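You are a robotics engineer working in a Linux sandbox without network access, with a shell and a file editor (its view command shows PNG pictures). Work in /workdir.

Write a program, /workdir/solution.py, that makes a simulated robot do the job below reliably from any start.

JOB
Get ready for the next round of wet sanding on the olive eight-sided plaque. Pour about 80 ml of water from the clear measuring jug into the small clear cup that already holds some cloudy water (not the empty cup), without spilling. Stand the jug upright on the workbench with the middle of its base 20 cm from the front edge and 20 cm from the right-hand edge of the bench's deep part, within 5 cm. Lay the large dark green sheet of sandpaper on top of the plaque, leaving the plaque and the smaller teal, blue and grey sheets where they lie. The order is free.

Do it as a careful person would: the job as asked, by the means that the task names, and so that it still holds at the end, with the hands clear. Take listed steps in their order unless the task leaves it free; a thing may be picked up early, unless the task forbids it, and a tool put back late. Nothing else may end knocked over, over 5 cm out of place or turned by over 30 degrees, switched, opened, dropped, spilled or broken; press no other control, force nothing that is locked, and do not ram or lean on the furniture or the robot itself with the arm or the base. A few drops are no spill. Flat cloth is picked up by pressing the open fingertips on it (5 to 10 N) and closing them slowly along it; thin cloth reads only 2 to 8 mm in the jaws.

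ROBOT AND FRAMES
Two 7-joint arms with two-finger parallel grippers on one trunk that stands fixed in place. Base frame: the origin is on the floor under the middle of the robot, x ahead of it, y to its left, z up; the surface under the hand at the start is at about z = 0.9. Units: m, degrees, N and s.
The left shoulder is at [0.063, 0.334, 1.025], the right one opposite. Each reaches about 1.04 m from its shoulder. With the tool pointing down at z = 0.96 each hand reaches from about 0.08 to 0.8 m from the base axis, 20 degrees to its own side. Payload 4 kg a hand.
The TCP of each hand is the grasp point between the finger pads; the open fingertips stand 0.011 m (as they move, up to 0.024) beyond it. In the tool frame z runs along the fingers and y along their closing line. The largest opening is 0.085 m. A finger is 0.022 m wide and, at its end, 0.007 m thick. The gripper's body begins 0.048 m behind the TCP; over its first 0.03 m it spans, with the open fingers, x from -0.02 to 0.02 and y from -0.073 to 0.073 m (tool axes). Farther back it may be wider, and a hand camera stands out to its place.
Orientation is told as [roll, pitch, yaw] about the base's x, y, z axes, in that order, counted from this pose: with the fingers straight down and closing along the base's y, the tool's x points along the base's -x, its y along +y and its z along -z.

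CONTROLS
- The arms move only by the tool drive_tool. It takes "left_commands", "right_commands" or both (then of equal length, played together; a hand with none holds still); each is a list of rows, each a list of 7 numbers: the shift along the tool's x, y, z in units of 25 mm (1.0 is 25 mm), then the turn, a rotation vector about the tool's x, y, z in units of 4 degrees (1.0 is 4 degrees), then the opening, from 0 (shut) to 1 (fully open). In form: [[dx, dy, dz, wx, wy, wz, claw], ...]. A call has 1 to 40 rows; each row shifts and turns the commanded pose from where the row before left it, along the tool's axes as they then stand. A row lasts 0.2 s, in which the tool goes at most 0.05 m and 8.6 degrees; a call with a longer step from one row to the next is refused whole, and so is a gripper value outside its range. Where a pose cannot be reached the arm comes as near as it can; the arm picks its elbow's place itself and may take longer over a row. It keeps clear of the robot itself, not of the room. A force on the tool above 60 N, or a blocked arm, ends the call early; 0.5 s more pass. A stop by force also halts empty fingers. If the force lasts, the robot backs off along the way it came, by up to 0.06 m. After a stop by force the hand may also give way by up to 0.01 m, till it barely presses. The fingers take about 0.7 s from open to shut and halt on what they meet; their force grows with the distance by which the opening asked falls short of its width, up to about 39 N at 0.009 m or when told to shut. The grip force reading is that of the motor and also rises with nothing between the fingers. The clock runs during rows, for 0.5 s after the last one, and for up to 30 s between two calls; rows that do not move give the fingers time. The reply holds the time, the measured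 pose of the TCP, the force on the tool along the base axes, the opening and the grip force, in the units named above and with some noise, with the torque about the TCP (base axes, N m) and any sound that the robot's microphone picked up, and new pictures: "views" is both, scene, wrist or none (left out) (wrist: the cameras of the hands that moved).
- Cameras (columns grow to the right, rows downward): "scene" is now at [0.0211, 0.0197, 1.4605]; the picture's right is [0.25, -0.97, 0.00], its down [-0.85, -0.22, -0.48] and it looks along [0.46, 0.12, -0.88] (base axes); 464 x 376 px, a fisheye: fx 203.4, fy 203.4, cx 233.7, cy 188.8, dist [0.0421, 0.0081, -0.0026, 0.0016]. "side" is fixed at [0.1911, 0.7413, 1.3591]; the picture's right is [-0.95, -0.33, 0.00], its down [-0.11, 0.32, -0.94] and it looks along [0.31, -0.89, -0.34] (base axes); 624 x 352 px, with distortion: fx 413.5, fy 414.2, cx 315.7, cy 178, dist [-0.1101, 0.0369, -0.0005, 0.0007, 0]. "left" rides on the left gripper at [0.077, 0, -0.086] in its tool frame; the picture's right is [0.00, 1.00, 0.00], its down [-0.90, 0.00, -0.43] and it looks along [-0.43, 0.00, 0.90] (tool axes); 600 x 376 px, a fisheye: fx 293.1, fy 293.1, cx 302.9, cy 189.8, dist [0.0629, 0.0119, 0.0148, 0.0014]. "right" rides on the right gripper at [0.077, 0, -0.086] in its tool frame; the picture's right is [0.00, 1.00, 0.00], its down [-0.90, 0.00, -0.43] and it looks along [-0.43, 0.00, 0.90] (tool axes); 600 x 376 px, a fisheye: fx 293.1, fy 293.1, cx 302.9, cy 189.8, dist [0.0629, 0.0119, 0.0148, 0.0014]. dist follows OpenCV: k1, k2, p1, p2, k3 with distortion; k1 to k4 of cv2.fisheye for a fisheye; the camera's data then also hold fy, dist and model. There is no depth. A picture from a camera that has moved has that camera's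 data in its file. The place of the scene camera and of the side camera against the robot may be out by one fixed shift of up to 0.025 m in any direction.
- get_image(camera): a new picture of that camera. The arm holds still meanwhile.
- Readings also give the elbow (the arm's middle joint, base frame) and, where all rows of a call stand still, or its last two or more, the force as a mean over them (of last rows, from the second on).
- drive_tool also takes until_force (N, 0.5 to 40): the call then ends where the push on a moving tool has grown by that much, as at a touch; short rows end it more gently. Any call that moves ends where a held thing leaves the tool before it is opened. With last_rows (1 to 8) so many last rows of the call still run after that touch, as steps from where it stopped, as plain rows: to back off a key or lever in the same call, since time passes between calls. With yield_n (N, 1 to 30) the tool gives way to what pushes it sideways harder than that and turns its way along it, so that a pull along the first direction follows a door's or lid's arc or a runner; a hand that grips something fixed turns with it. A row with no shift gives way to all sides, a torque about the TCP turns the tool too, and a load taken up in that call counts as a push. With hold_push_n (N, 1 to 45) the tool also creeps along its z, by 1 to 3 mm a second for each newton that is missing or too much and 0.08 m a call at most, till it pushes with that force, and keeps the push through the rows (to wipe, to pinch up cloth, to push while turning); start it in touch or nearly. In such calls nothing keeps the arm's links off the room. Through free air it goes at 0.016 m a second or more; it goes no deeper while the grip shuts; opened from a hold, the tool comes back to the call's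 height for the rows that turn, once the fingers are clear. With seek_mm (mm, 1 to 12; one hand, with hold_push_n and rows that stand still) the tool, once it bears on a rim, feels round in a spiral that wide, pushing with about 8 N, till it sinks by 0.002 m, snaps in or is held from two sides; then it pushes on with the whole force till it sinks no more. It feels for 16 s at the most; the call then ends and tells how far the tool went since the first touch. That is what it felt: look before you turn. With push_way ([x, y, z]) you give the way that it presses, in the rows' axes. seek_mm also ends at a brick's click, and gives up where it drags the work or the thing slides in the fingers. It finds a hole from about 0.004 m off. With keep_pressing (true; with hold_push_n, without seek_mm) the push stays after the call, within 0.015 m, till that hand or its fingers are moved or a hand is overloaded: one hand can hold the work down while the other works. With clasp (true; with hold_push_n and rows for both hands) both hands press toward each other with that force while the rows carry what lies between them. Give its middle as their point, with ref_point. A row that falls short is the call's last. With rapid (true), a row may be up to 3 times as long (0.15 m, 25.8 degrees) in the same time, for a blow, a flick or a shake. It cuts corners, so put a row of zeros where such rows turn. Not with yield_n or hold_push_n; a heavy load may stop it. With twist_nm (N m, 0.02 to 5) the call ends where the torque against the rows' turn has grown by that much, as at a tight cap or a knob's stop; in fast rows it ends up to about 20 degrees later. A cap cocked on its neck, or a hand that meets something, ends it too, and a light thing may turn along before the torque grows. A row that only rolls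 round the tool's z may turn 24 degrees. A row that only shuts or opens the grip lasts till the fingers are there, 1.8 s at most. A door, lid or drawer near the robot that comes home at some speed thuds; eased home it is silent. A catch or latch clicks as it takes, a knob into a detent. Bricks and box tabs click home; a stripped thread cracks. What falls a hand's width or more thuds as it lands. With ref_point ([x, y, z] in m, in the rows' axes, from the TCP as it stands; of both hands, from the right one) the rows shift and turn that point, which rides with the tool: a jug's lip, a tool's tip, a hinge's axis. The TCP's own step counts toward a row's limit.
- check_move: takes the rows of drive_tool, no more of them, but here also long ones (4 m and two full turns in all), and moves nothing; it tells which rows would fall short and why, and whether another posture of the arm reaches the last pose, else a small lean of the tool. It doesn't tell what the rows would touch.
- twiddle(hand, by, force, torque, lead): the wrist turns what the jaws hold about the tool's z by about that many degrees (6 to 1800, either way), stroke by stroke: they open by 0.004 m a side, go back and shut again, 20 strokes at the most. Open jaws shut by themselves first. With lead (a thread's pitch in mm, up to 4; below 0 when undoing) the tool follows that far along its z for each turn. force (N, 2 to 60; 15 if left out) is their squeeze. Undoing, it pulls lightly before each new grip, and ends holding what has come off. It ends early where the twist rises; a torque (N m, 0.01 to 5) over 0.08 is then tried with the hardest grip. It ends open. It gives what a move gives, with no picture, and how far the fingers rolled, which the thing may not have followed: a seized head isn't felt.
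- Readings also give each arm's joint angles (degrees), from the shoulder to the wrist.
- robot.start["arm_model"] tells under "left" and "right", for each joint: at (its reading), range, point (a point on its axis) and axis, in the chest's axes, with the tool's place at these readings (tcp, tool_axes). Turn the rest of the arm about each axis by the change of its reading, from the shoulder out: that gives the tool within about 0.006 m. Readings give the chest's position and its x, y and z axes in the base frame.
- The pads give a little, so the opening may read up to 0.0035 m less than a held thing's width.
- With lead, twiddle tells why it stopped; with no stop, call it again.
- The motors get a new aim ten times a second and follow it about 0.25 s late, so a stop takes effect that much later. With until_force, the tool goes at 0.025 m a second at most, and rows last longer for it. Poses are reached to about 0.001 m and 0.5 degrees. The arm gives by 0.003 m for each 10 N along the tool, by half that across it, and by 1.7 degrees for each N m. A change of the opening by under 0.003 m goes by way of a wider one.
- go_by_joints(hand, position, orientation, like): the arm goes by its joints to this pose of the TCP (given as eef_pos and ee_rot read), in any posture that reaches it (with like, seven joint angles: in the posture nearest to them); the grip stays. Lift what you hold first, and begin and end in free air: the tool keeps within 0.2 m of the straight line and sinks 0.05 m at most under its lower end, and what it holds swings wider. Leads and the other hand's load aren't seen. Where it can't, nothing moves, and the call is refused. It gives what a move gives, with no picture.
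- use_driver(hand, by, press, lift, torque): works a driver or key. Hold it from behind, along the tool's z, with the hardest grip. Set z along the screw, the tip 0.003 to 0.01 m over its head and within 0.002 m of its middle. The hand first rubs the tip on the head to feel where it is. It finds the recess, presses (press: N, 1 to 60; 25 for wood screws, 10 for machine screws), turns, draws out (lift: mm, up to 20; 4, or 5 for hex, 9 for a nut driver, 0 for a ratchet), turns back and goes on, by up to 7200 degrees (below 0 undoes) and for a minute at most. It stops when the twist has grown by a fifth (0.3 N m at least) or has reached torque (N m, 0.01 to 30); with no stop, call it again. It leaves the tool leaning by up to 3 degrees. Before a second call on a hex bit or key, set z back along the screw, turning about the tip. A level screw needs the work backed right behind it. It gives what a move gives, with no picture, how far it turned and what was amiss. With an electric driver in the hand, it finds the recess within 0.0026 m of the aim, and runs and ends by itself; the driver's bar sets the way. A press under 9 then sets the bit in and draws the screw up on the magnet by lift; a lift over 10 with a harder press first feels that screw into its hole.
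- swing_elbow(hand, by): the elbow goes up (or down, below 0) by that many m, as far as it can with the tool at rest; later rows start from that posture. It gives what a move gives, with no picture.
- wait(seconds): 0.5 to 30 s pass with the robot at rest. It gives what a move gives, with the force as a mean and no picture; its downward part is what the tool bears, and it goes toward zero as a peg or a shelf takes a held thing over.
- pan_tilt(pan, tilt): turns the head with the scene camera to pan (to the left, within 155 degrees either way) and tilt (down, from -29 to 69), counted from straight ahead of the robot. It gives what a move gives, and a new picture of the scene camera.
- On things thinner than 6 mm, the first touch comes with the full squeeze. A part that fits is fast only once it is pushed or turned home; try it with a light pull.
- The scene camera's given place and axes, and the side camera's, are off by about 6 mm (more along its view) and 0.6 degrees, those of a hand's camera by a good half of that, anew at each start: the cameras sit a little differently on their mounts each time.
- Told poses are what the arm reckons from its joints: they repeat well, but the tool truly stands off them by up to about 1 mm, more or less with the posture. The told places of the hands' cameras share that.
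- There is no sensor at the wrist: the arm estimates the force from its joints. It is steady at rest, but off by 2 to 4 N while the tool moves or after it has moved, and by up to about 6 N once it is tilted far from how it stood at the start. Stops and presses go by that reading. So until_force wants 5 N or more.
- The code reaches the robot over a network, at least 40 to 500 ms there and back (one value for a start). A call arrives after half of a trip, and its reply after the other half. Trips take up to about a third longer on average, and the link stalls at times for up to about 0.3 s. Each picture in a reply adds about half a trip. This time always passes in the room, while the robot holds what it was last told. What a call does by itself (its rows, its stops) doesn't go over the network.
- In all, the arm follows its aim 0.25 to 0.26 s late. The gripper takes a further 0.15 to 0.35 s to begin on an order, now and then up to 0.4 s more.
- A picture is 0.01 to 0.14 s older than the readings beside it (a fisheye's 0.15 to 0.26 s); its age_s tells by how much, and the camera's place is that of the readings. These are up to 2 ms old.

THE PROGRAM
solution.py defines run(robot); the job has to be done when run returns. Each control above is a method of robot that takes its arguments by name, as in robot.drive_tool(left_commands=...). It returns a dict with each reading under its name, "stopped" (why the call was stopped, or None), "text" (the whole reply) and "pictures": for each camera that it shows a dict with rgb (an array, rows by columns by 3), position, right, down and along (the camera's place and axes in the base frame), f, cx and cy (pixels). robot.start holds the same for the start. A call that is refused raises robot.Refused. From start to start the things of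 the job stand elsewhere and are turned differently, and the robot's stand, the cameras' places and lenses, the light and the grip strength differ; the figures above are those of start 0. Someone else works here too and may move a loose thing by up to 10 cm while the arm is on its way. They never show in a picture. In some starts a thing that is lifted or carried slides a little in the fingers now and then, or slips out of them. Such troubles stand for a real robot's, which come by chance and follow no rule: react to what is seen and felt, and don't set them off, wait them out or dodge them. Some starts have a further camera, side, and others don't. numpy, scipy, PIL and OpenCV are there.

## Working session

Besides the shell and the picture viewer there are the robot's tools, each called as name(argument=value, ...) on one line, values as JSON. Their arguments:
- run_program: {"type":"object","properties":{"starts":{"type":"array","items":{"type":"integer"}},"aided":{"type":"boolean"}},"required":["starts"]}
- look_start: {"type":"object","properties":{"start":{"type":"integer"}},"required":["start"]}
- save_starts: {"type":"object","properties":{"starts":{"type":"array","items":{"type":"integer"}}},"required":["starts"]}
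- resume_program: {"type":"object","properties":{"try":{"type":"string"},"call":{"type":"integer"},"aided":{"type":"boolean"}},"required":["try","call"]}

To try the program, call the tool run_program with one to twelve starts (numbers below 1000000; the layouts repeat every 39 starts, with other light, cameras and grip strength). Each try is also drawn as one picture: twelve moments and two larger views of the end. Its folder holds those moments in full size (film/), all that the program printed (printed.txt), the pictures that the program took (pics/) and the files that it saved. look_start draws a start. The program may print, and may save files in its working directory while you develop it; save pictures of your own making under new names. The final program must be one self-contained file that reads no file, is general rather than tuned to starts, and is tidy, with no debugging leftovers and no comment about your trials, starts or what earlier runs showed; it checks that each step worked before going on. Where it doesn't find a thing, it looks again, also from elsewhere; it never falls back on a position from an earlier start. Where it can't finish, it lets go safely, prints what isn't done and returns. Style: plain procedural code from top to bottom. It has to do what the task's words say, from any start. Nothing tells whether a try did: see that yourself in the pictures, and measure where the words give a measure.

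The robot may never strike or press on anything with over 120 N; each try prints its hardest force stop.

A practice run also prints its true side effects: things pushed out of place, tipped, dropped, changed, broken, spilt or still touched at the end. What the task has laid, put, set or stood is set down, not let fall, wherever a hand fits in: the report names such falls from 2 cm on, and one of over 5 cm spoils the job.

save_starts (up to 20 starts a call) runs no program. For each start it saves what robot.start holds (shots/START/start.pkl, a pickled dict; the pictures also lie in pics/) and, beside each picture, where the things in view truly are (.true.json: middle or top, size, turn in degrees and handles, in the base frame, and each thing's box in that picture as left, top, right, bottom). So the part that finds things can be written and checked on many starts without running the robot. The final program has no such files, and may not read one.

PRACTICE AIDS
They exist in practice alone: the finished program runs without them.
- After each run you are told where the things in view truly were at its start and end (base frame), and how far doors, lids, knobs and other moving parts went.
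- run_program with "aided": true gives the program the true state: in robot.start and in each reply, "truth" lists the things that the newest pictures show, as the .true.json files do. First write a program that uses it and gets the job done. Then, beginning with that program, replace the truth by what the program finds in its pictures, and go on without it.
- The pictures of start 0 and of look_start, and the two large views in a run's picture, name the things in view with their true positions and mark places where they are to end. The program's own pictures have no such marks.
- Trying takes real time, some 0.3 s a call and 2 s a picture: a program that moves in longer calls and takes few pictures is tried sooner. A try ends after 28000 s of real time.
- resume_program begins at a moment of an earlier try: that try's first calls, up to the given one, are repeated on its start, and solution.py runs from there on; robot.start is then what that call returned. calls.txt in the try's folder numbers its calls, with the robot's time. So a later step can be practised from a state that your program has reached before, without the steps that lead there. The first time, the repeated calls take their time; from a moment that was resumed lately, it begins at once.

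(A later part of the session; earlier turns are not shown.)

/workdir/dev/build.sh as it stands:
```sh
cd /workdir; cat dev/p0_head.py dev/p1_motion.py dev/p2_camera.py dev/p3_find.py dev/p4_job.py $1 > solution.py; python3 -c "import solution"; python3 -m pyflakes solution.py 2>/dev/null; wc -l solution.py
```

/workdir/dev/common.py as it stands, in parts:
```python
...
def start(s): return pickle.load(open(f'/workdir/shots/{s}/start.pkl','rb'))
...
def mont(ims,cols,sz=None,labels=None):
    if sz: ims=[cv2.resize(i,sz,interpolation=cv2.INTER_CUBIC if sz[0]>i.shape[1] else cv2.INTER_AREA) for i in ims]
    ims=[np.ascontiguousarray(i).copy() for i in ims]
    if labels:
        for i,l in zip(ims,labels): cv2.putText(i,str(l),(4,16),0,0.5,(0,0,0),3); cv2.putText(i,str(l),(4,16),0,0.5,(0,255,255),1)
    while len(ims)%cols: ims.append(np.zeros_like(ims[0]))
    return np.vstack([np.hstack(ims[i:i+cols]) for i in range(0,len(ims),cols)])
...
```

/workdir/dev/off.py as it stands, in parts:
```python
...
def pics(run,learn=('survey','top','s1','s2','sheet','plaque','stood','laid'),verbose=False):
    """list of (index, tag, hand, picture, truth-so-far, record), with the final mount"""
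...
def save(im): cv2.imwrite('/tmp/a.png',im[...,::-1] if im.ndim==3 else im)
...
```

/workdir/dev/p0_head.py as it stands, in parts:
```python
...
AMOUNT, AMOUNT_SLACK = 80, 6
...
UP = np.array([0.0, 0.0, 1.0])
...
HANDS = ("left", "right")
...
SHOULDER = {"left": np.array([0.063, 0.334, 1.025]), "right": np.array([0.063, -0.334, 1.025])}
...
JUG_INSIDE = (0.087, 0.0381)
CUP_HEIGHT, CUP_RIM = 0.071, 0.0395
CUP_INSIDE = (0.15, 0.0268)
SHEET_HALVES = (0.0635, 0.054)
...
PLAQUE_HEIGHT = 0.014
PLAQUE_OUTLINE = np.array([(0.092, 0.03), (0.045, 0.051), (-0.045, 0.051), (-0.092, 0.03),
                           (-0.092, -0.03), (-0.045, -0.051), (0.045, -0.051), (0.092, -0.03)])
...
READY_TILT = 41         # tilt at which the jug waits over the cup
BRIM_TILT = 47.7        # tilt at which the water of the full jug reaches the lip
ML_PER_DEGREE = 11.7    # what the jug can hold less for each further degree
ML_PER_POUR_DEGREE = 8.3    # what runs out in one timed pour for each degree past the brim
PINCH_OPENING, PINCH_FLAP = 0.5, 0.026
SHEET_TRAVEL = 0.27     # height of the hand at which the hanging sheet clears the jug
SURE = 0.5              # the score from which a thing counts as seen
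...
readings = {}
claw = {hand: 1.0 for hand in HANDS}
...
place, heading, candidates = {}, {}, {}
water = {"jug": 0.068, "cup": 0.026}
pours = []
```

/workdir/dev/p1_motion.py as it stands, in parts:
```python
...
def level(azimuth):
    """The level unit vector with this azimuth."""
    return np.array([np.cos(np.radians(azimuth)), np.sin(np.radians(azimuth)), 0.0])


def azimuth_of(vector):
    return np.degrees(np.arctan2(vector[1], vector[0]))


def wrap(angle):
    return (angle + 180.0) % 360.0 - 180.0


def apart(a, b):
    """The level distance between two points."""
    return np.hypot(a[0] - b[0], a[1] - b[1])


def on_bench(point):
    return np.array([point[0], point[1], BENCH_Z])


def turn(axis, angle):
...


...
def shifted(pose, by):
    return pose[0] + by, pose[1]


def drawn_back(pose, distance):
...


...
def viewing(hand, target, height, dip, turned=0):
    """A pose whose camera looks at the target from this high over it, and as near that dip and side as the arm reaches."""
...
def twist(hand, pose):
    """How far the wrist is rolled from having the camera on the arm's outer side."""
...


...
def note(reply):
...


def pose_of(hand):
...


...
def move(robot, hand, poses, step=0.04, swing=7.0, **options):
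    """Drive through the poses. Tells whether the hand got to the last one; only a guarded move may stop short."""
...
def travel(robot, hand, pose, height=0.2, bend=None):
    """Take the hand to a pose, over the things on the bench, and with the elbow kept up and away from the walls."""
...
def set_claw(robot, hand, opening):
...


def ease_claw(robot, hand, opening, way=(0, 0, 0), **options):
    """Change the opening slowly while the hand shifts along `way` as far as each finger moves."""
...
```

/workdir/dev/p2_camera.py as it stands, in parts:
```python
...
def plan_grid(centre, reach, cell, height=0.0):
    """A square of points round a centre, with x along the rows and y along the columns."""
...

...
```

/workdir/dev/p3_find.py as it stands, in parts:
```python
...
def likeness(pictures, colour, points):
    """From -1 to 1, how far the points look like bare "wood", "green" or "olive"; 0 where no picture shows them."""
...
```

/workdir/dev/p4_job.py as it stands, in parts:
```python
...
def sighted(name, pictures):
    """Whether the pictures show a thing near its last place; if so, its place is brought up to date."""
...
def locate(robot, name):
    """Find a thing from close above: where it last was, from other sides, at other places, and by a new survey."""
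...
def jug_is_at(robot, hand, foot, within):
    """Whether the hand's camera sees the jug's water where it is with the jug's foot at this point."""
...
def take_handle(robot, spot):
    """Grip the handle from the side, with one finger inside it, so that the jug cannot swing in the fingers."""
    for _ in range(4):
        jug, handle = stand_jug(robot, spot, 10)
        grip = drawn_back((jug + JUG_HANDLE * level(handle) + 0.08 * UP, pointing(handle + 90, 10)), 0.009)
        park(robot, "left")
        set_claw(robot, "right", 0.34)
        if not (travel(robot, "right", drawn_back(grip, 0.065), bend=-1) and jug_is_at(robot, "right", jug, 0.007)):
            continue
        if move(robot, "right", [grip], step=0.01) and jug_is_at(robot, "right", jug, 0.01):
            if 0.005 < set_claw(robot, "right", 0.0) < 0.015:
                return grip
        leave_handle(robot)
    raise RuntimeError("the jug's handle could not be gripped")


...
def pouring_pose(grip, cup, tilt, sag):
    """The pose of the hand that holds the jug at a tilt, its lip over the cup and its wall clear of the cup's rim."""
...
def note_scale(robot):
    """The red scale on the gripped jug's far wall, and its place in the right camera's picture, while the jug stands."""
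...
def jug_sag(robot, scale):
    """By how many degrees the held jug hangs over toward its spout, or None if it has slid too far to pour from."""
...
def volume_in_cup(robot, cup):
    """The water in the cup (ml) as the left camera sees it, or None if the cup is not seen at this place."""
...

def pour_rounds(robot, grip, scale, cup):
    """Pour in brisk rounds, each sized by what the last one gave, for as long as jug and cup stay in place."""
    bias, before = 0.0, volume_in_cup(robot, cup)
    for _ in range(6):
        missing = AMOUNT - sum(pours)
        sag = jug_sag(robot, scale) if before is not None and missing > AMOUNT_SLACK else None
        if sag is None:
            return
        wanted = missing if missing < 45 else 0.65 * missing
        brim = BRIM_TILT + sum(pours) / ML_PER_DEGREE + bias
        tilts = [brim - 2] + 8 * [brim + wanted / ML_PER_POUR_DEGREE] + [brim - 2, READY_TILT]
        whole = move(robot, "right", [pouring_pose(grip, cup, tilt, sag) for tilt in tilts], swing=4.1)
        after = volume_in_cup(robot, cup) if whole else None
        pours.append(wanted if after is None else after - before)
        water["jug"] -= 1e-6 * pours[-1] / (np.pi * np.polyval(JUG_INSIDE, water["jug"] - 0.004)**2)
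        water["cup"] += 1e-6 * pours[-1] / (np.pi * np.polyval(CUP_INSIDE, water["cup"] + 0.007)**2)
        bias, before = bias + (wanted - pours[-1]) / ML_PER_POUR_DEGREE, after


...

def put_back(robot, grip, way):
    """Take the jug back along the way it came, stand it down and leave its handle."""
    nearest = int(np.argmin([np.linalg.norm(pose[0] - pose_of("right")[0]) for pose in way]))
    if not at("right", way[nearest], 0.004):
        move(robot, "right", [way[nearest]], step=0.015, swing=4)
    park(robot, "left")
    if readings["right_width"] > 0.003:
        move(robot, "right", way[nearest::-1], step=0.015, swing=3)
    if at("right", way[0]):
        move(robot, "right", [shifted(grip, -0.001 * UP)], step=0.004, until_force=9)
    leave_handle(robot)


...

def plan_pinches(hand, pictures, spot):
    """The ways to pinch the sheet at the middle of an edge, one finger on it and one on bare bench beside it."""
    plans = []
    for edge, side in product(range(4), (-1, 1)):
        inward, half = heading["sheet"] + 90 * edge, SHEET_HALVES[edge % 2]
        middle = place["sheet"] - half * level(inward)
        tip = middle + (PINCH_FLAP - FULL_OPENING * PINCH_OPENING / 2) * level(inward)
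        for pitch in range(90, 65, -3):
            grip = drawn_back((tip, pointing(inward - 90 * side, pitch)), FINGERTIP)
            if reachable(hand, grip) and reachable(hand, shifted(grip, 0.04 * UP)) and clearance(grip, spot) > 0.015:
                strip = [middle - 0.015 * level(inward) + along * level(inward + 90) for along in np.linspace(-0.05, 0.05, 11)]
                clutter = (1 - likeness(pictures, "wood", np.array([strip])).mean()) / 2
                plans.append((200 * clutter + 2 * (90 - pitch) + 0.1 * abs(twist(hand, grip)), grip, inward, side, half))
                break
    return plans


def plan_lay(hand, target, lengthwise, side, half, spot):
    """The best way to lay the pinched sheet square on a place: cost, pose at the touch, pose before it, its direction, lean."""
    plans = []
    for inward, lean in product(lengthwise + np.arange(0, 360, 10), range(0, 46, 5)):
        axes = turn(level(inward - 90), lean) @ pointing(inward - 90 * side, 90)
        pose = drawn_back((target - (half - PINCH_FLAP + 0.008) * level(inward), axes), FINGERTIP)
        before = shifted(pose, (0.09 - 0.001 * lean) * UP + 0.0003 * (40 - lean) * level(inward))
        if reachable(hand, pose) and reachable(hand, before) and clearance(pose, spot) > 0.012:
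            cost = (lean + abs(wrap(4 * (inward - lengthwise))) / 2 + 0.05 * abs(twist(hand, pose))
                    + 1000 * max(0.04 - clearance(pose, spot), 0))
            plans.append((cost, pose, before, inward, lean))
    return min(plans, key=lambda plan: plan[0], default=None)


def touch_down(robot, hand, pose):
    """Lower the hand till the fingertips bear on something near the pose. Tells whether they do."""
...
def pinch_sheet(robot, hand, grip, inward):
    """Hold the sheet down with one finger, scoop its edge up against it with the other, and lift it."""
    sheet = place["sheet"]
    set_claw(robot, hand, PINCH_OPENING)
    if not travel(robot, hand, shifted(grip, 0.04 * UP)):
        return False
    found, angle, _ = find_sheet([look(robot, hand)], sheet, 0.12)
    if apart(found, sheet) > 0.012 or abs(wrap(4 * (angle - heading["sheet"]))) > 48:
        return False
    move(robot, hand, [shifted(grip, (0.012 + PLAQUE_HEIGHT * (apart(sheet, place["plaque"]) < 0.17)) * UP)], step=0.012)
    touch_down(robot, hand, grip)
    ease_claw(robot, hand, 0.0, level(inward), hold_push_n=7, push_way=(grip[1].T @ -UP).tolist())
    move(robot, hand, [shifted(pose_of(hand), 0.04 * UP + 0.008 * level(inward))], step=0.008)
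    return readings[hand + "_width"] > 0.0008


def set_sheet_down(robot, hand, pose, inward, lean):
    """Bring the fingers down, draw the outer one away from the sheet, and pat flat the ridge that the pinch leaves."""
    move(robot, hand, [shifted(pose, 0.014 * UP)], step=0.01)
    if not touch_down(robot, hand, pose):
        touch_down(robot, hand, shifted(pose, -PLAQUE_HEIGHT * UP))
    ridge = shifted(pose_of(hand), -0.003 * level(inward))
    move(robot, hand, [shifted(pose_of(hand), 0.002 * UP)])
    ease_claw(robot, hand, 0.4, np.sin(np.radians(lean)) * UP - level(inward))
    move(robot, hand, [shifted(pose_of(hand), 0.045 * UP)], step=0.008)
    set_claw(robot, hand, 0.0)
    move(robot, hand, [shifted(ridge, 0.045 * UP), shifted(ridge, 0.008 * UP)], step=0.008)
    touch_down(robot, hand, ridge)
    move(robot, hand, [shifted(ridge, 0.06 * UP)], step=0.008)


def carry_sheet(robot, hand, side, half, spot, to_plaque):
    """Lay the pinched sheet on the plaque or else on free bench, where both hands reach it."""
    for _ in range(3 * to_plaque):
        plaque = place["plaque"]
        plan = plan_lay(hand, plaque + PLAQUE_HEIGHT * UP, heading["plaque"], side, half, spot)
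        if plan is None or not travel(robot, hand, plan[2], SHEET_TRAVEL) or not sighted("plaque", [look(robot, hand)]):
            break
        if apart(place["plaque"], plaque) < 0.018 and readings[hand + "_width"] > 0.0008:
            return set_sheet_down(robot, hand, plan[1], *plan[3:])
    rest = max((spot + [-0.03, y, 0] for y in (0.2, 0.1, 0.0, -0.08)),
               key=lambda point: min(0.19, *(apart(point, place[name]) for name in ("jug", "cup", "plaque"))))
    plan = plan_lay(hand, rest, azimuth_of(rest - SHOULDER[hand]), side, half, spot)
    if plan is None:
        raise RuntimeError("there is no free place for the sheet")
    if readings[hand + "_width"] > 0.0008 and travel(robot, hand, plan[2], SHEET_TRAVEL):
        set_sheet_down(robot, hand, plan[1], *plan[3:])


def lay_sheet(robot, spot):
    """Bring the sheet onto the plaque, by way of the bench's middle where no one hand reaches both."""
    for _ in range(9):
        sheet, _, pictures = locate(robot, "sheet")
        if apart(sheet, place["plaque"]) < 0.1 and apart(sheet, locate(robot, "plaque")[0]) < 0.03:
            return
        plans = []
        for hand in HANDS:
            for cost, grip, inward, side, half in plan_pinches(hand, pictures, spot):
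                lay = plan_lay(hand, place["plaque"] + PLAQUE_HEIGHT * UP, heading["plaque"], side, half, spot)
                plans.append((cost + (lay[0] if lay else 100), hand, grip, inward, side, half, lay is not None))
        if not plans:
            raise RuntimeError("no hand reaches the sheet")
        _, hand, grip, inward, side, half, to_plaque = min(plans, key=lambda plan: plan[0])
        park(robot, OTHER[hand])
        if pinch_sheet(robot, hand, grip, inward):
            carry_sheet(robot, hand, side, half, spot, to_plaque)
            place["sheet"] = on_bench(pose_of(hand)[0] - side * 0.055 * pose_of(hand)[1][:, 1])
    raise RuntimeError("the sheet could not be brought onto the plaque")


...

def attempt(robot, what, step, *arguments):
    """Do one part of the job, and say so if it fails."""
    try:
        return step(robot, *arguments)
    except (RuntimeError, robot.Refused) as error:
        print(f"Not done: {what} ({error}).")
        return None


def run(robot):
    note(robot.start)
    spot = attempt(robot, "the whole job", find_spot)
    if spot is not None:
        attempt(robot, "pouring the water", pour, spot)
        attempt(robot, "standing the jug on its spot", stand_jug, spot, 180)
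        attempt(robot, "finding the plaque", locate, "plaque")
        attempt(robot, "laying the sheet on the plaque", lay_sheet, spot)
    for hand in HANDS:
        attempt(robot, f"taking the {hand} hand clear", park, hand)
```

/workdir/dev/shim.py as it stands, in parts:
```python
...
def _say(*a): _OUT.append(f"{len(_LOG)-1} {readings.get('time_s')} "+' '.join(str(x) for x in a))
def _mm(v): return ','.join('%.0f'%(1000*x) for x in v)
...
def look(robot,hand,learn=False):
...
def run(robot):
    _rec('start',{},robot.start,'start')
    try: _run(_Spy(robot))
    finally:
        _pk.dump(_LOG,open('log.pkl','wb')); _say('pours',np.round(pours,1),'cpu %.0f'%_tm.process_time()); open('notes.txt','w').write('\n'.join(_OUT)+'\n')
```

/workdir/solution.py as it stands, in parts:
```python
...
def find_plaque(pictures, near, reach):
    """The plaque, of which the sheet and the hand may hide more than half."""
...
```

```bash
cd /workdir && python3 - <<'E'
p='dev/p0_head.py'; s=open(p).read()
s=s.replace("CUP_INSIDE = (0.15, 0.0268)","CUP_INSIDE = (0.15, 0.0264)")
s=s.replace('''SHEET_TRAVEL = 0.27 ''','''SHEET_HELD = 0.0008     # the least opening with the sheet between the fingers
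SHEET_LEAN = 25         # lean of the hand at which the pinched sheet is nearly level
SHEET_TRAVEL = 0.27 ''')
open(p,'w').write(s)
p='dev/p4_job.py'; s=open(p).read()
s=s.replace('''                plans.append((200 * clutter + 2 * (90 - pitch) + 0.1 * abs(twist(hand, grip)), grip, inward, side, half))
''','''                step = over_plaque(tip) != over_plaque(middle + PINCH_FLAP * level(inward))
                cost = 200 * clutter + 80 * step + 20 * (edge % 2) + 2 * (90 - pitch) + 0.1 * abs(twist(hand, grip))
                plans.append((cost, grip, inward, side, half))
''')
s=s.replace('''def plan_pinches(''','''def over_plaque(point):
    along, across, _ = (point - place["plaque"]) @ turn(UP, heading["plaque"])
    return cv2.pointPolygonTest(np.float32(PLAQUE_OUTLINE), (along, across), False) > 0


def plan_pinches(''')
s=s.replace("cost = (lean + abs(wrap(4","cost = (abs(lean - SHEET_LEAN) + abs(wrap(4")
s=s.replace('''return readings[hand + "_width"] > 0.0008''','''return readings[hand + "_width"] > SHEET_HELD''')
a=s.index('def set_sheet_down('); b=s.index('def lay_sheet(')
s=s[:a]+'''def set_sheet_down(robot, hand, pose, inward, lean):
    """Bring the fingers down till they touch, and draw the outer one out from under the sheet."""
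    move(robot, hand, [shifted(pose, 0.014 * UP)], step=0.01)
    if not touch_down(robot, hand, pose):
        touch_down(robot, hand, shifted(pose, -PLAQUE_HEIGHT * UP))
    move(robot, hand, [shifted(pose_of(hand), 0.002 * UP)])
    ease_claw(robot, hand, 0.4, np.sin(np.radians(lean)) * UP - level(inward))
    move(robot, hand, [shifted(pose_of(hand), 0.045 * UP)], step=0.008)


def carry_sheet(robot, hand, side, half, spot, to_plaque):
    """Lay the pinched sheet on the plaque or else on free bench, where both hands reach it."""
    for _ in range(3 * to_plaque):
        plan = plan_lay(hand, place["plaque"] + PLAQUE_HEIGHT * UP, heading["plaque"], side, half, spot)
        if plan is None or not travel(robot, hand, plan[2], SHEET_TRAVEL) or readings[hand + "_width"] < SHEET_HELD:
            break
        picture = look(robot, hand)
        unmoved, moved = (find_plaque([picture], place["plaque"], reach)[2] for reach in (0.004, 0.14))
        if unmoved > moved - 0.06:
            return set_sheet_down(robot, hand, plan[1], *plan[3:])
        if not sighted("plaque", [picture]):
            break
    rest = max((spot + [-0.03, y, 0] for y in (0.2, 0.1, 0.0, -0.08)),
               key=lambda point: min(0.19, *(apart(point, place[name]) for name in ("jug", "cup", "plaque"))))
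    plan = plan_lay(hand, rest, azimuth_of(rest - SHOULDER[hand]), side, half, spot)
    if readings[hand + "_width"] > SHEET_HELD and plan and travel(robot, hand, plan[2], SHEET_TRAVEL):
        set_sheet_down(robot, hand, plan[1], *plan[3:])
    let_go(robot, hand)


'''+s[b:]
a=s.index('def attempt(')
s=s[:a]+'''def attempt(robot, what, step, *arguments):
    """Do one part of the job. If it fails, say so and empty the hands."""
    try:
        return step(robot, *arguments)
    except (RuntimeError, robot.Refused) as error:
        print(f"Not done: {what} ({error}).")
        for hand in HANDS:
            let_go(robot, hand)
        return None


def run(robot):
    note(robot.start)
    spot = attempt(robot, "the whole job", find_spot)
    if spot is not None:
        attempt(robot, "pouring the water", pour, spot)
        attempt(robot, "standing the jug on its spot", stand_jug, spot, 180)
        attempt(robot, "laying the sheet on the plaque", lay_sheet, spot)
        attempt(robot, "leaving the jug on its spot", stand_jug, spot, 180)
    for hand in HANDS:
        attempt(robot, f"taking the {hand} hand clear", park, hand)
'''
s=s.replace('''no one hand reaches both."""
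    for _ in range(9):''','''no one hand reaches both."""
    locate(robot, "plaque")
    for _ in range(9):''')
open(p,'w').write(s)
p='dev/p1_motion.py'; s=open(p).read()
s+='''

def let_go(robot, hand):
    """If the hand still holds something, lower it till it rests, and leave it there."""
    if claw[hand] == 0 and readings[hand + "_width"] > SHEET_HELD:
        here = pose_of(hand)
        move(robot, hand, [(on_bench(here[0]), here[1])], step=0.008, until_force=9)
        ease_claw(robot, hand, 0.35)
        move(robot, hand, [drawn_back(pose_of(hand), 0.065)], step=0.01)
'''
open(p,'w').write(s)
E
sh dev/build.sh dev/shim.py; grep -n "apart(jug, spot) < " solution.py
```

```text
946 solution.py
607:        if apart(jug, spot) < 0.02 and abs(wrap(handle - HANDLE_AT_SPOT)) <= handle_slack:
```

```bash
cd /workdir && python3 - <<'E'
p='dev/p0_head.py'; s=open(p).read()
s=s.replace("pours = []","cup_volumes = []")
open(p,'w').write(s)
p='dev/p4_job.py'; s=open(p).read()
s=s.replace('''        if not (travel(robot, "right", drawn_back(grip, 0.065), bend=-1) and jug_is_at(robot, "right", jug, 0.007)):
            continue
''','''        ready = drawn_back(grip, 0.065)
        if not (travel(robot, "right", shifted(ready, 0.11 * UP), bend=-1) and jug_is_at(robot, "right", jug, 0.015)):
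            continue
        if not (move(robot, "right", [ready], step=0.025) and jug_is_at(robot, "right", jug, 0.007)):
            continue
''')
a=s.index('def pour_rounds('); b=s.index('def put_back(')
s=s[:a]+'''def note_volume(volume):
    """Note how much the cup holds now, and bring the water levels of cup and jug up to date."""
    gain = 1e-6 * (volume - cup_volumes[-1]) if cup_volumes else 0.0
    cup_volumes.append(volume)
    for name, (taper, radius), change in (("cup", CUP_INSIDE, gain), ("jug", JUG_INSIDE, -gain)):
        water[name] = (np.cbrt((radius + taper * water[name])**3 + 3 * taper * change / np.pi) - radius) / taper


def poured():
    return cup_volumes[-1] - cup_volumes[0] if cup_volumes else 0.0


def pour_rounds(robot, grip, scale, cup):
    """Pour in brisk rounds, each sized by what the last one gave. Tells whether the cup was seen to have its amount."""
    bias = 0.0
    for count in range(7):
        volume = volume_in_cup(robot, cup)
        if volume is None:
            return False
        if count > 0:
            bias += (cup_volumes[-1] - volume) / ML_PER_POUR_DEGREE
        note_volume(volume)
        missing = AMOUNT - poured()
        if missing < AMOUNT_SLACK:
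            return True
        sag = jug_sag(robot, scale)
        if sag is None:
            return False
        wanted = missing if missing < 45 else 0.65 * missing
        brim = BRIM_TILT + poured() / ML_PER_DEGREE + bias
        tilts = [brim - 2] + 8 * [brim + wanted / ML_PER_POUR_DEGREE] + [brim - 2, READY_TILT]
        note_volume(volume + wanted)
        if not move(robot, "right", [pouring_pose(grip, cup, tilt, sag) for tilt in tilts], swing=4.1):
            return False
    return False


def pour(robot, spot):
    """Pour the amount into the cup under the left hand's camera. The jug goes back to the spot whatever happens."""
    for _ in range(6):
        cup = locate(robot, "cup")[0]
        grip = take_handle(robot, spot)
        scale = note_scale(robot)
        way = [shifted(grip, 0.02 * UP)]
        try:
            sag = jug_sag(robot, scale) if move(robot, "right", way, step=0.006) else None
            if sag is None:
                continue
            way += [shifted(grip, 0.1 * UP), pouring_pose(grip, cup, 0, sag)]
            if not move(robot, "right", way[1:], step=0.015, swing=3):
                continue
            travel(robot, "left", viewing("left", cup + 0.05 * UP, 0.172, 38, -5))
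            sag = jug_sag(robot, scale)
            if sag is None or not sighted("cup", [look(robot, "left")]) or apart(place["cup"], cup) > 0.02:
                continue
            way += [pouring_pose(grip, place["cup"], tilt, sag) for tilt in (15, 22, 30, READY_TILT)]
            if move(robot, "right", way[3:], step=0.012, swing=2.5) and pour_rounds(robot, grip, scale, place["cup"]):
                return
        finally:
            put_back(robot, grip, way)
    raise RuntimeError(f"about {poured():.0f} ml have gone in")


'''+s[b:]
open(p,'w').write(s)
p='dev/shim.py'; s=open(p).read()
s=s.replace("_say('pours',np.round(pours,1),","_say('pours',np.round(cup_volumes[::2],1),'= %.1f'%poured(),")
open(p,'w').write(s)
open('dev/inject.py','w').write(s+'''
_N={}
_rng=None
_locate=locate
def locate(robot,name):
    global _rng
    if _rng is None: _rng=np.random.default_rng(int(1e4*robot.start['left_eef_pos'][0]))
    r=_locate(robot,name); _N[name]=_N.get(name,0)+1
    if _N[name]==1:
        d={'jug':0.06,'cup':0.07,'sheet':0.06,'plaque':0.055}[name]*level(_rng.uniform(0,360))
        place[name]=place[name]+d; _say('!INJECT',name,_mm(d[:2]))
    return (place[name],)+r[1:]
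_stand=stand_jug
def stand_jug(robot,spot,slack):
    r=_stand(robot,spot,slack); _N['stand']=_N.get('stand',0)+1
    if _N['stand']==1:
        d=0.05*level(_rng.uniform(0,360)); place['jug']=place['jug']+d; _say('!INJECT stand',_mm(d[:2]))
    return place['jug'],r[1]
_carry=carry_sheet
def carry_sheet(robot,hand,*a):
    _N['carry']=_N.get('carry',0)+1
    if _N['carry']==1:
        move(robot,hand,[shifted(pose_of(hand),_rng.uniform(0.0,0.15)*UP+_rng.uniform(0,0.08)*level(120))])
        set_claw(robot,hand,0.3); set_claw(robot,hand,0.0); _say('!INJECT drop')
    return _carry(robot,hand,*a)
''')
E
sh dev/build.sh dev/inject.py
for d in runs/011* runs/014*; do echo $d $(grep -m1 'see jug' $d/notes.txt | cut -d' ' -f5) $(grep -m1 'see sheet' $d/notes.txt| cut -d' ' -f5); done
```

```text
990 solution.py
runs/011_start40 625,125 718,-347
runs/011_start51 499,301 769,-296
runs/014_start58 356,233 719,-346
runs/014_start67 429,-133 770,-346
runs/014_start68 745,-13 770,-348
runs/014_start69 349,-83 720,-347
runs/014_start70 511,125 769,-397
runs/014_start72 638,-17 769,-396
```

run_program(starts=[65,77,64], aided=true)

```text
start 65: the program ran to its end; ended at 591 s after 249 calls; force stops 0; side effects: none; picture: runs/016_start65/film.png
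truly, at the start (base frame, m): measuring jug middle [0.363, 0.115, 0.962], turned 175.0 degrees; clear plastic water cup middle [0.647, -0.006, 0.936], turned 26.0 degrees; workbench top [0.59, 0.462, 0.9], turned -90.0 degrees; dark green eight-hundred-grit sandpaper middle [0.719, -0.347, 0.902], its own corners [[0.703, -0.264, 0.905], [0.641, -0.375, 0.904], [0.735, -0.424, 0.9], [0.801, -0.313, 0.9]], 100% lying open; green resin and wood plaque middle [0.814, 0.238, 0.907], turned 9.0 degrees
truly, at the end (base frame, m): measuring jug middle [0.444, 0.01, 0.962], turned -17.0 degrees; clear plastic water cup middle [0.647, -0.006, 0.936], turned 26.0 degrees; workbench top [0.59, 0.462, 0.9], turned -90.0 degrees; dark green eight-hundred-grit sandpaper middle [0.812, 0.242, 0.919], its own corners [[0.827, 0.323, 0.919], [0.736, 0.237, 0.927], [0.794, 0.169, 0.927], [0.899, 0.241, 0.916]], 98% lying open; green resin and wood plaque middle [0.819, 0.24, 0.907], turned 10.0 degrees; lid middle [0.727, -0.611, 1.048], turned 98.0 degrees; lid middle [0.784, -0.538, 1.047], turned 98.0 degrees; tub of white pearl powder middle [0.727, -0.611, 1.035], turned 98.0 degrees; lid middle [0.723, -0.61, 1.018], turned 51.0 degrees; tub of cream glow powder middle [0.784, -0.538, 1.034], turned 98.0 degrees; empty clear tub middle [0.723, -0.61, 1.005], turned 51.0 degrees; lid middle [0.785, -0.538, 1.017], turned 51.0 degrees; dark slate three-twenty-grit sandpaper middle [0.684, -0.247, 0.901], its own corners [[0.633, -0.221, 0.902], [0.666, -0.303, 0.901], [0.735, -0.269, 0.901], [0.7, -0.197, 0.901]], 100% lying open; lid middle [0.725, -0.609, 0.988], turned 4.0 degrees; empty clear tub middle [0.785, -0.538, 1.004], turned 51.0 degrees; blue scale tare button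 middle [0.701, 0.588, 0.929], slid to -0.0 (shut 0.0, open 0.002)
truly, parts that move: blue scale tare button slides from 0 (shut) to 2 (open) mm: -0 at the start, -0 to -0 on the way, -0 at the end; pink scale power button slides from 0 (shut) to 2 (open) mm: -0 at the start, -0 to -0 on the way, -0 at the end
Not done: pouring the water (the jug's handle could not be gripped).

start 77: the program ran to its end; ended at 483 s after 215 calls; force stops 0; side effects: none; picture: runs/016_start77/film.png
truly, at the start (base frame, m): measuring jug middle [0.336, 0.192, 0.962], turned 87.0 degrees; clear plastic water cup middle [0.842, -0.133, 0.936], turned -56.0 degrees; workbench top [0.59, 0.462, 0.9], turned -90.0 degrees; dark green eight-hundred-grit sandpaper middle [0.719, -0.347, 0.902], its own corners [[0.703, -0.264, 0.905], [0.641, -0.375, 0.904], [0.735, -0.424, 0.9], [0.801, -0.313, 0.9]], 100% lying open; green resin and wood plaque middle [0.657, -0.014, 0.907], turned -4.0 degrees
truly, at the end (base frame, m): measuring jug middle [0.442, 0.009, 0.962], turned -19.0 degrees; clear plastic water cup middle [0.842, -0.133, 0.936], turned -56.0 degrees; workbench top [0.59, 0.462, 0.9], turned -90.0 degrees; dark green eight-hundred-grit sandpaper middle [0.656, -0.018, 0.917], its own corners [[0.594, 0.038, 0.917], [0.615, -0.086, 0.923], [0.71, -0.07, 0.93], [0.703, 0.056, 0.914]], 99% lying open; green resin and wood plaque middle [0.657, -0.017, 0.907], turned -4.0 degrees; lid middle [0.727, -0.611, 1.048], turned 98.0 degrees; lid middle [0.78, -0.536, 1.048], turned 98.0 degrees; tub of white pearl powder middle [0.727, -0.611, 1.035], turned 98.0 degrees; lid middle [0.723, -0.61, 1.018], turned 51.0 degrees; tub of cream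 glow powder middle [0.78, -0.536, 1.035], turned 98.0 degrees; lid middle [0.782, -0.535, 1.018], turned 51.0 degrees; empty clear tub middle [0.723, -0.61, 1.005], turned 51.0 degrees; dark slate three-twenty-grit sandpaper middle [0.685, -0.248, 0.901], its own corners [[0.64, -0.214, 0.902], [0.659, -0.3, 0.901], [0.733, -0.277, 0.901], [0.709, -0.2, 0.902]], 100% lying open; lid middle [0.725, -0.609, 0.988], turned 4.0 degrees; empty clear tub middle [0.782, -0.535, 1.005], turned 51.0 degrees; lid middle [0.781, -0.536, 0.988], turned 4.0 degrees
truly, parts that move: blue scale tare button slides from 0 (shut) to 2 (open) mm: -0 at the start, -0 to -0 on the way, -0 at the end; pink scale power button slides from 0 (shut) to 2 (open) mm: -0 at the start, -0 to -0 on the way, -0 at the end
Not done: pouring the water (the jug's handle could not be gripped).

start 64: the program ran to its end; ended at 481 s after 206 calls; force stops 0; side effects: none; picture: runs/016_start64/film.png
truly, at the start (base frame, m): measuring jug middle [0.609, 0.109, 0.962], turned 122.0 degrees; clear plastic water cup middle [0.775, -0.074, 0.936], turned -75.0 degrees; workbench top [0.64, 0.512, 0.9], turned -90.0 degrees; dark green eight-hundred-grit sandpaper middle [0.769, -0.297, 0.902], its own corners [[0.753, -0.214, 0.905], [0.691, -0.325, 0.904], [0.785, -0.374, 0.9], [0.851, -0.263, 0.9]], 100% lying open; green resin and wood plaque middle [0.899, 0.325, 0.907], turned -140.0 degrees
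truly, at the end (base frame, m): measuring jug middle [0.493, 0.06, 0.962], turned -19.0 degrees; clear plastic water cup middle [0.775, -0.074, 0.936], turned -75.0 degrees; workbench top [0.64, 0.512, 0.9], turned -90.0 degrees; dark green eight-hundred-grit sandpaper middle [0.883, 0.378, 0.921], its own corners [[0.81, 0.39, 0.939], [0.893, 0.304, 0.928], [0.958, 0.368, 0.913], [0.87, 0.458, 0.919]], 92% lying open; green resin and wood plaque middle [0.899, 0.325, 0.907], turned -140.0 degrees; lid middle [0.777, -0.561, 1.048], turned 98.0 degrees; tub of white pearl powder middle [0.777, -0.561, 1.035], turned 98.0 degrees; lid middle [0.773, -0.56, 1.018], turned 51.0 degrees; empty clear tub middle [0.773, -0.56, 1.005], turned 51.0 degrees; lid middle [0.83, -0.486, 1.048], turned 98.0 degrees; lid middle [0.775, -0.559, 0.988], turned 4.0 degrees; tub of cream glow powder middle [0.83, -0.486, 1.035], turned 98.0 degrees; lid middle [0.832, -0.485, 1.018], turned 51.0 degrees; empty clear tub middle [0.775, -0.559, 0.974], turned 4.0 degrees; lid middle [0.775, -0.56, 0.957], turned -43.0 degrees; empty clear tub middle [0.832, -0.485, 1.005], turned 51.0 degrees
truly, parts that move: blue scale tare button slides from 0 (shut) to 2 (open) mm: -0 at the start, -0 to -0 on the way, -0 at the end; pink scale power button slides from 0 (shut) to 2 (open) mm: -0 at the start, -0 to -0 on the way, -0 at the end
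Not done: pouring the water (the jug's handle could not be gripped).
Not done: laying the sheet on the plaque (no hand reaches the sheet).
```

```bash
cd /workdir; for d in runs/016*; do echo "== $d"; cat $d/printed.txt; grep -vE ' sag | vol |put_back stopped|ease_claw stopped' $d/notes.txt | cut -d' ' -f1,3- | cut -c1-100; done
```

```text
== runs/016_start64
Not done: pouring the water (the jug's handle could not be gripped).
Not done: laying the sheet on the plaque (no hand reaches the sheet).
24 spot 478,64 s0.91 err -2,-1
28 see cup 774,-73 0d s0.82  err -1,1
28 !INJECT cup 49,50
31 see jug 615,97 122d s0.81 l0.091 err -1,0 -0d
31 !INJECT jug -58,-16
37 !notat -18,-16,-5 s0.19
42 see jug 615,97 123d s0.79 l0.069 err -1,0 1d
45 see jug 615,97 122d s0.81 l0.090 err -1,0 -0d
51 at -0,-2,-0 s0.81
54 at -0,-2,-0 s0.74
58 at -2,-1,-2 s0.70
60 rim left -140 F 33.2
68 see jug 479,65 -19d s0.83 l0.111 err -1,0 0d
68 !INJECT stand -25,-43
72 !notat 18,-3,-3 s0.10
76 see jug 479,65 -20d s0.83 l0.071 err -1,0 -1d
79 see jug 479,64 -18d s0.83 l0.108 err -1,-0 1d
83 !notat 1,4,-3 s0.13
87 see jug 479,64 -18d s0.83 l0.115 err -1,-0 1d
91 !notat 1,4,-3 s0.13
95 see jug 479,64 -18d s0.83 l0.114 err -1,-0 1d
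99 !notat 2,4,-3 s0.13
103 see jug 479,65 -19d s0.83 l0.112 err -1,0 0d
108 see plaque 896,324 142d s0.91  err -3,-1
108 !INJECT plaque -6,55
112 see sheet 768,-296 62d s0.93  err -1,1 open 1.0 top 0.905
112 !INJECT sheet -30,-52
117 !nopinch right in 332 z-1.00 w42.5
122 see sheet 768,-296 62d s0.92  err -1,1 open 1.0 top 0.905
125 see sheet 769,-296 62d s0.93  err -0,1 open 1.0 top 0.905
135 pinch right in 62 z-1.00 w1.7
138 !INJECT drop
143 see sheet 733,-210 64d s0.78  err 1,6 open 1.0 top 0.916
154 pinch right in 64 z-1.00 w1.7
163 laid right in 57 lean 5
168 see sheet 442,262 68d s0.84  err 0,0 open 0.99 top 0.915
178 pinch left in 248 z-1.00 w1.7
189 laid left in 322 lean 35
194 see sheet 884,380 136d s0.80  err 1,2 open 0.92 top 0.939
197 see plaque 897,324 144d s0.64  err -2,-1
200 see plaque 897,323 144d s0.65  err -2,-2
205 see jug 479,65 -19d s0.83 l0.116 err -1,0 0d
206 pours [] = 0.0 cpu 18
== runs/016_start65
Not done: pouring the water (the jug's handle could not be gripped).
24 spot 429,15 s0.94 err -1,1
28 see cup 649,-5 0d s0.87  err 2,1
28 !INJECT cup 57,-40
32 see jug 377,116 175d s0.84 l0.098 err 0,2 -0d
32 !INJECT jug 3,-60
38 !notat -18,-14,-2 s0.22
43 see jug 378,116 176d s0.83 l0.087 err 1,2 1d
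47 see jug 377,116 175d s0.84 l0.104 err 1,2 -0d
53 at 1,-0,-1 s0.87
56 at 1,-1,-0 s0.71
60 at -0,-0,0 s0.70
62 rim right 167 F 24.0
70 see jug 431,15 -17d s0.83 l0.108 err 1,1 0d
70 !INJECT stand 14,-48
74 !notat 6,3,-3 s0.08
78 see jug 431,16 -19d s0.81 l0.069 err 0,2 -2d
81 see jug 432,15 -16d s0.83 l0.113 err 1,1 1d
85 !notat 0,3,-3 s0.10
89 see jug 432,16 -17d s0.83 l0.106 err 1,2 0d
93 !notat 1,2,-3 s0.10
97 see jug 431,15 -16d s0.83 l0.105 err 0,1 1d
101 !notat 1,2,-3 s0.10
105 see jug 432,16 -17d s0.83 l0.108 err 1,2 0d
109 see plaque 816,238 110d s0.89  err 2,0
109 !INJECT plaque 15,-53
113 see sheet 721,-345 62d s0.93  err 2,2 open 1.0 top 0.905
113 !INJECT sheet -1,-60
116 !TXT pinch_sheet:travel heard: pop
118 !nopinch right in 62 z-1.00 w43.0
120 !TXT locate:travel heard: snap
123 see sheet 721,-345 62d s0.90  err 2,2 open 1.0 top 0.905
126 see sheet 721,-346 62d s0.93  err 2,1 open 1.0 top 0.905
136 pinch right in 62 z-1.00 w1.8
139 !INJECT drop
147 !unseen sheet 813,179 62d s0.20  err 105,487 open 1.0 top 0.912
150 !unseen sheet 813,179 62d s0.11  err 105,487 open 1.0 top 0.912
150 !unseen sheet 813,179 62d s0.17  err 105,487 open 1.0 top 0.912
153 !unseen sheet 813,179 62d s0.05  err 105,487 open 1.0 top 0.912
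153 !unseen sheet 813,179 62d s0.14  err 105,487 open 1.0 top 0.912
182 see sheet 711,-304 62d s0.84  err 3,4 open 1.0 top 0.912
192 pinch right in 62 z-1.00 w1.8
203 laid right in 380 lean 40
208 see sheet 833,185 20d s0.88  err 2,2 open 1.0 top 0.926
211 see plaque 818,225 102d s0.43  err 4,-14
214 see plaque 822,238 118d s0.50  err 8,-1
224 !TXT lay_sheet:pinch_sheet left hand out of reach, approached as far as the arm can: row 5 (row 
224 pinch left in 20 z-0.93 w2.1
235 laid left in 388 lean 25
240 see sheet 817,244 40d s0.88  err 5,2 open 0.98 top 0.933
243 see plaque 820,240 112d s0.50  err 1,0
248 see jug 432,15 -16d s0.83 l0.110 err 1,1 1d
249 pours [] = 0.0 cpu 20
== runs/016_start77
Not done: pouring the water (the jug's handle could not be gripped).
24 spot 428,12 s0.95 err -2,-3
28 see cup 843,-134 0d s0.82  err 1,-1
28 !INJECT cup -70,3
32 see jug 335,177 86d s0.83 l0.056 err -1,-1 -1d
32 !INJECT jug -60,-3
38 !notat 17,2,-3 s0.11
43 see jug 335,177 91d s0.82 l0.073 err 0,-1 4d
46 see jug 335,177 86d s0.83 l0.047 err -1,-1 -1d
52 at -0,1,1 s0.77
55 at 0,1,0 s0.75
59 at -2,-1,-0 s0.72
61 rim right -104 F 35.2
69 see jug 429,13 -19d s0.83 l0.108 err 0,-1 0d
69 !INJECT stand 7,49
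73 !notat 0,-0,-3 s0.04
77 see jug 428,12 -16d s0.79 l0.078 err -0,-2 3d
80 see jug 429,13 -19d s0.83 l0.115 err 0,-1 -0d
84 !notat 1,-3,-4 s0.07
88 see jug 429,13 -19d s0.83 l0.111 err 0,-1 -0d
92 !notat 1,-1,-3 s0.06
96 see jug 429,13 -19d s0.83 l0.117 err 0,-1 -0d
100 !notat 1,-2,-4 s0.07
104 see jug 429,13 -19d s0.84 l0.113 err 0,-1 -0d
107 see plaque 658,-15 96d s0.88  err 1,-1
107 !INJECT plaque -51,19
110 see sheet 719,-348 62d s0.92  err 0,-1 open 1.0 top 0.905
110 !INJECT sheet 48,36
115 !nopinch right in 62 z-1.00 w42.4
120 see sheet 719,-346 62d s0.80  err 0,1 open 1.0 top 0.905
123 see sheet 719,-348 62d s0.93  err 0,-1 open 1.0 top 0.905
133 pinch right in 62 z-1.00 w1.6
136 !INJECT drop
144 !unseen sheet 608,3 62d s0.17  err -89,307 open 1.0 top 0.915
147 !unseen sheet 608,3 62d s0.01  err -89,307 open 1.0 top 0.915
147 !unseen sheet 608,3 62d s0.17  err -89,307 open 1.0 top 0.915
150 !unseen sheet 608,3 62d s0.04  err -89,307 open 1.0 top 0.915
150 !unseen sheet 608,3 62d s0.19  err -89,307 open 1.0 top 0.915
177 see sheet 698,-303 66d s0.84  err 1,1 open 1.0 top 0.915
187 pinch right in 66 z-1.00 w1.6
192 see plaque 658,-19 96d s0.74  err 1,-5
203 laid right in 96 lean 25
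208 see sheet 656,-17 98d s0.91  err 0,1 open 0.99 top 0.93
211 see plaque 658,-18 98d s0.52  err 1,-1
214 see jug 429,13 -19d s0.84 l0.114 err 0,-1 -0d
215 pours [] = 0.0 cpu 19
```

```bash
cd /workdir && python3 - <<'E'
exec(open('/workdir/dev/off.py').read())
ims=[];lab=[]
for run,idx in (('016_start65',(85,113,118)),('016_start64',(183,))):
    for i,tag,h,p,T,r in pics(run):
        if i in idx:
            ims.append(p['rgb']); lab.append(f'{run} {i}')
            if i==113:
                l=likeness([p],'wood',plan_grid([0.72,-0.42],0.25,0.001))[::-1,::-1][90:-90]
                ims.append(np.dstack([np.uint8(127+127*l)]*3)); lab.append('wood')
                print([(t['name'],t['size']) for t in r['truth'] if 'cream' in t['name']])
for i,tag,h,p,T,r in pics('014_start58'):
    if tag=='jug_is_at' and h=='right': ims.append(p['rgb']); lab.append('ready'); break
save(mont(ims,3,(500,313),lab))
E
```

```text
[('tub of cream glow powder', [0.072, 0.069, 0.028])]
```

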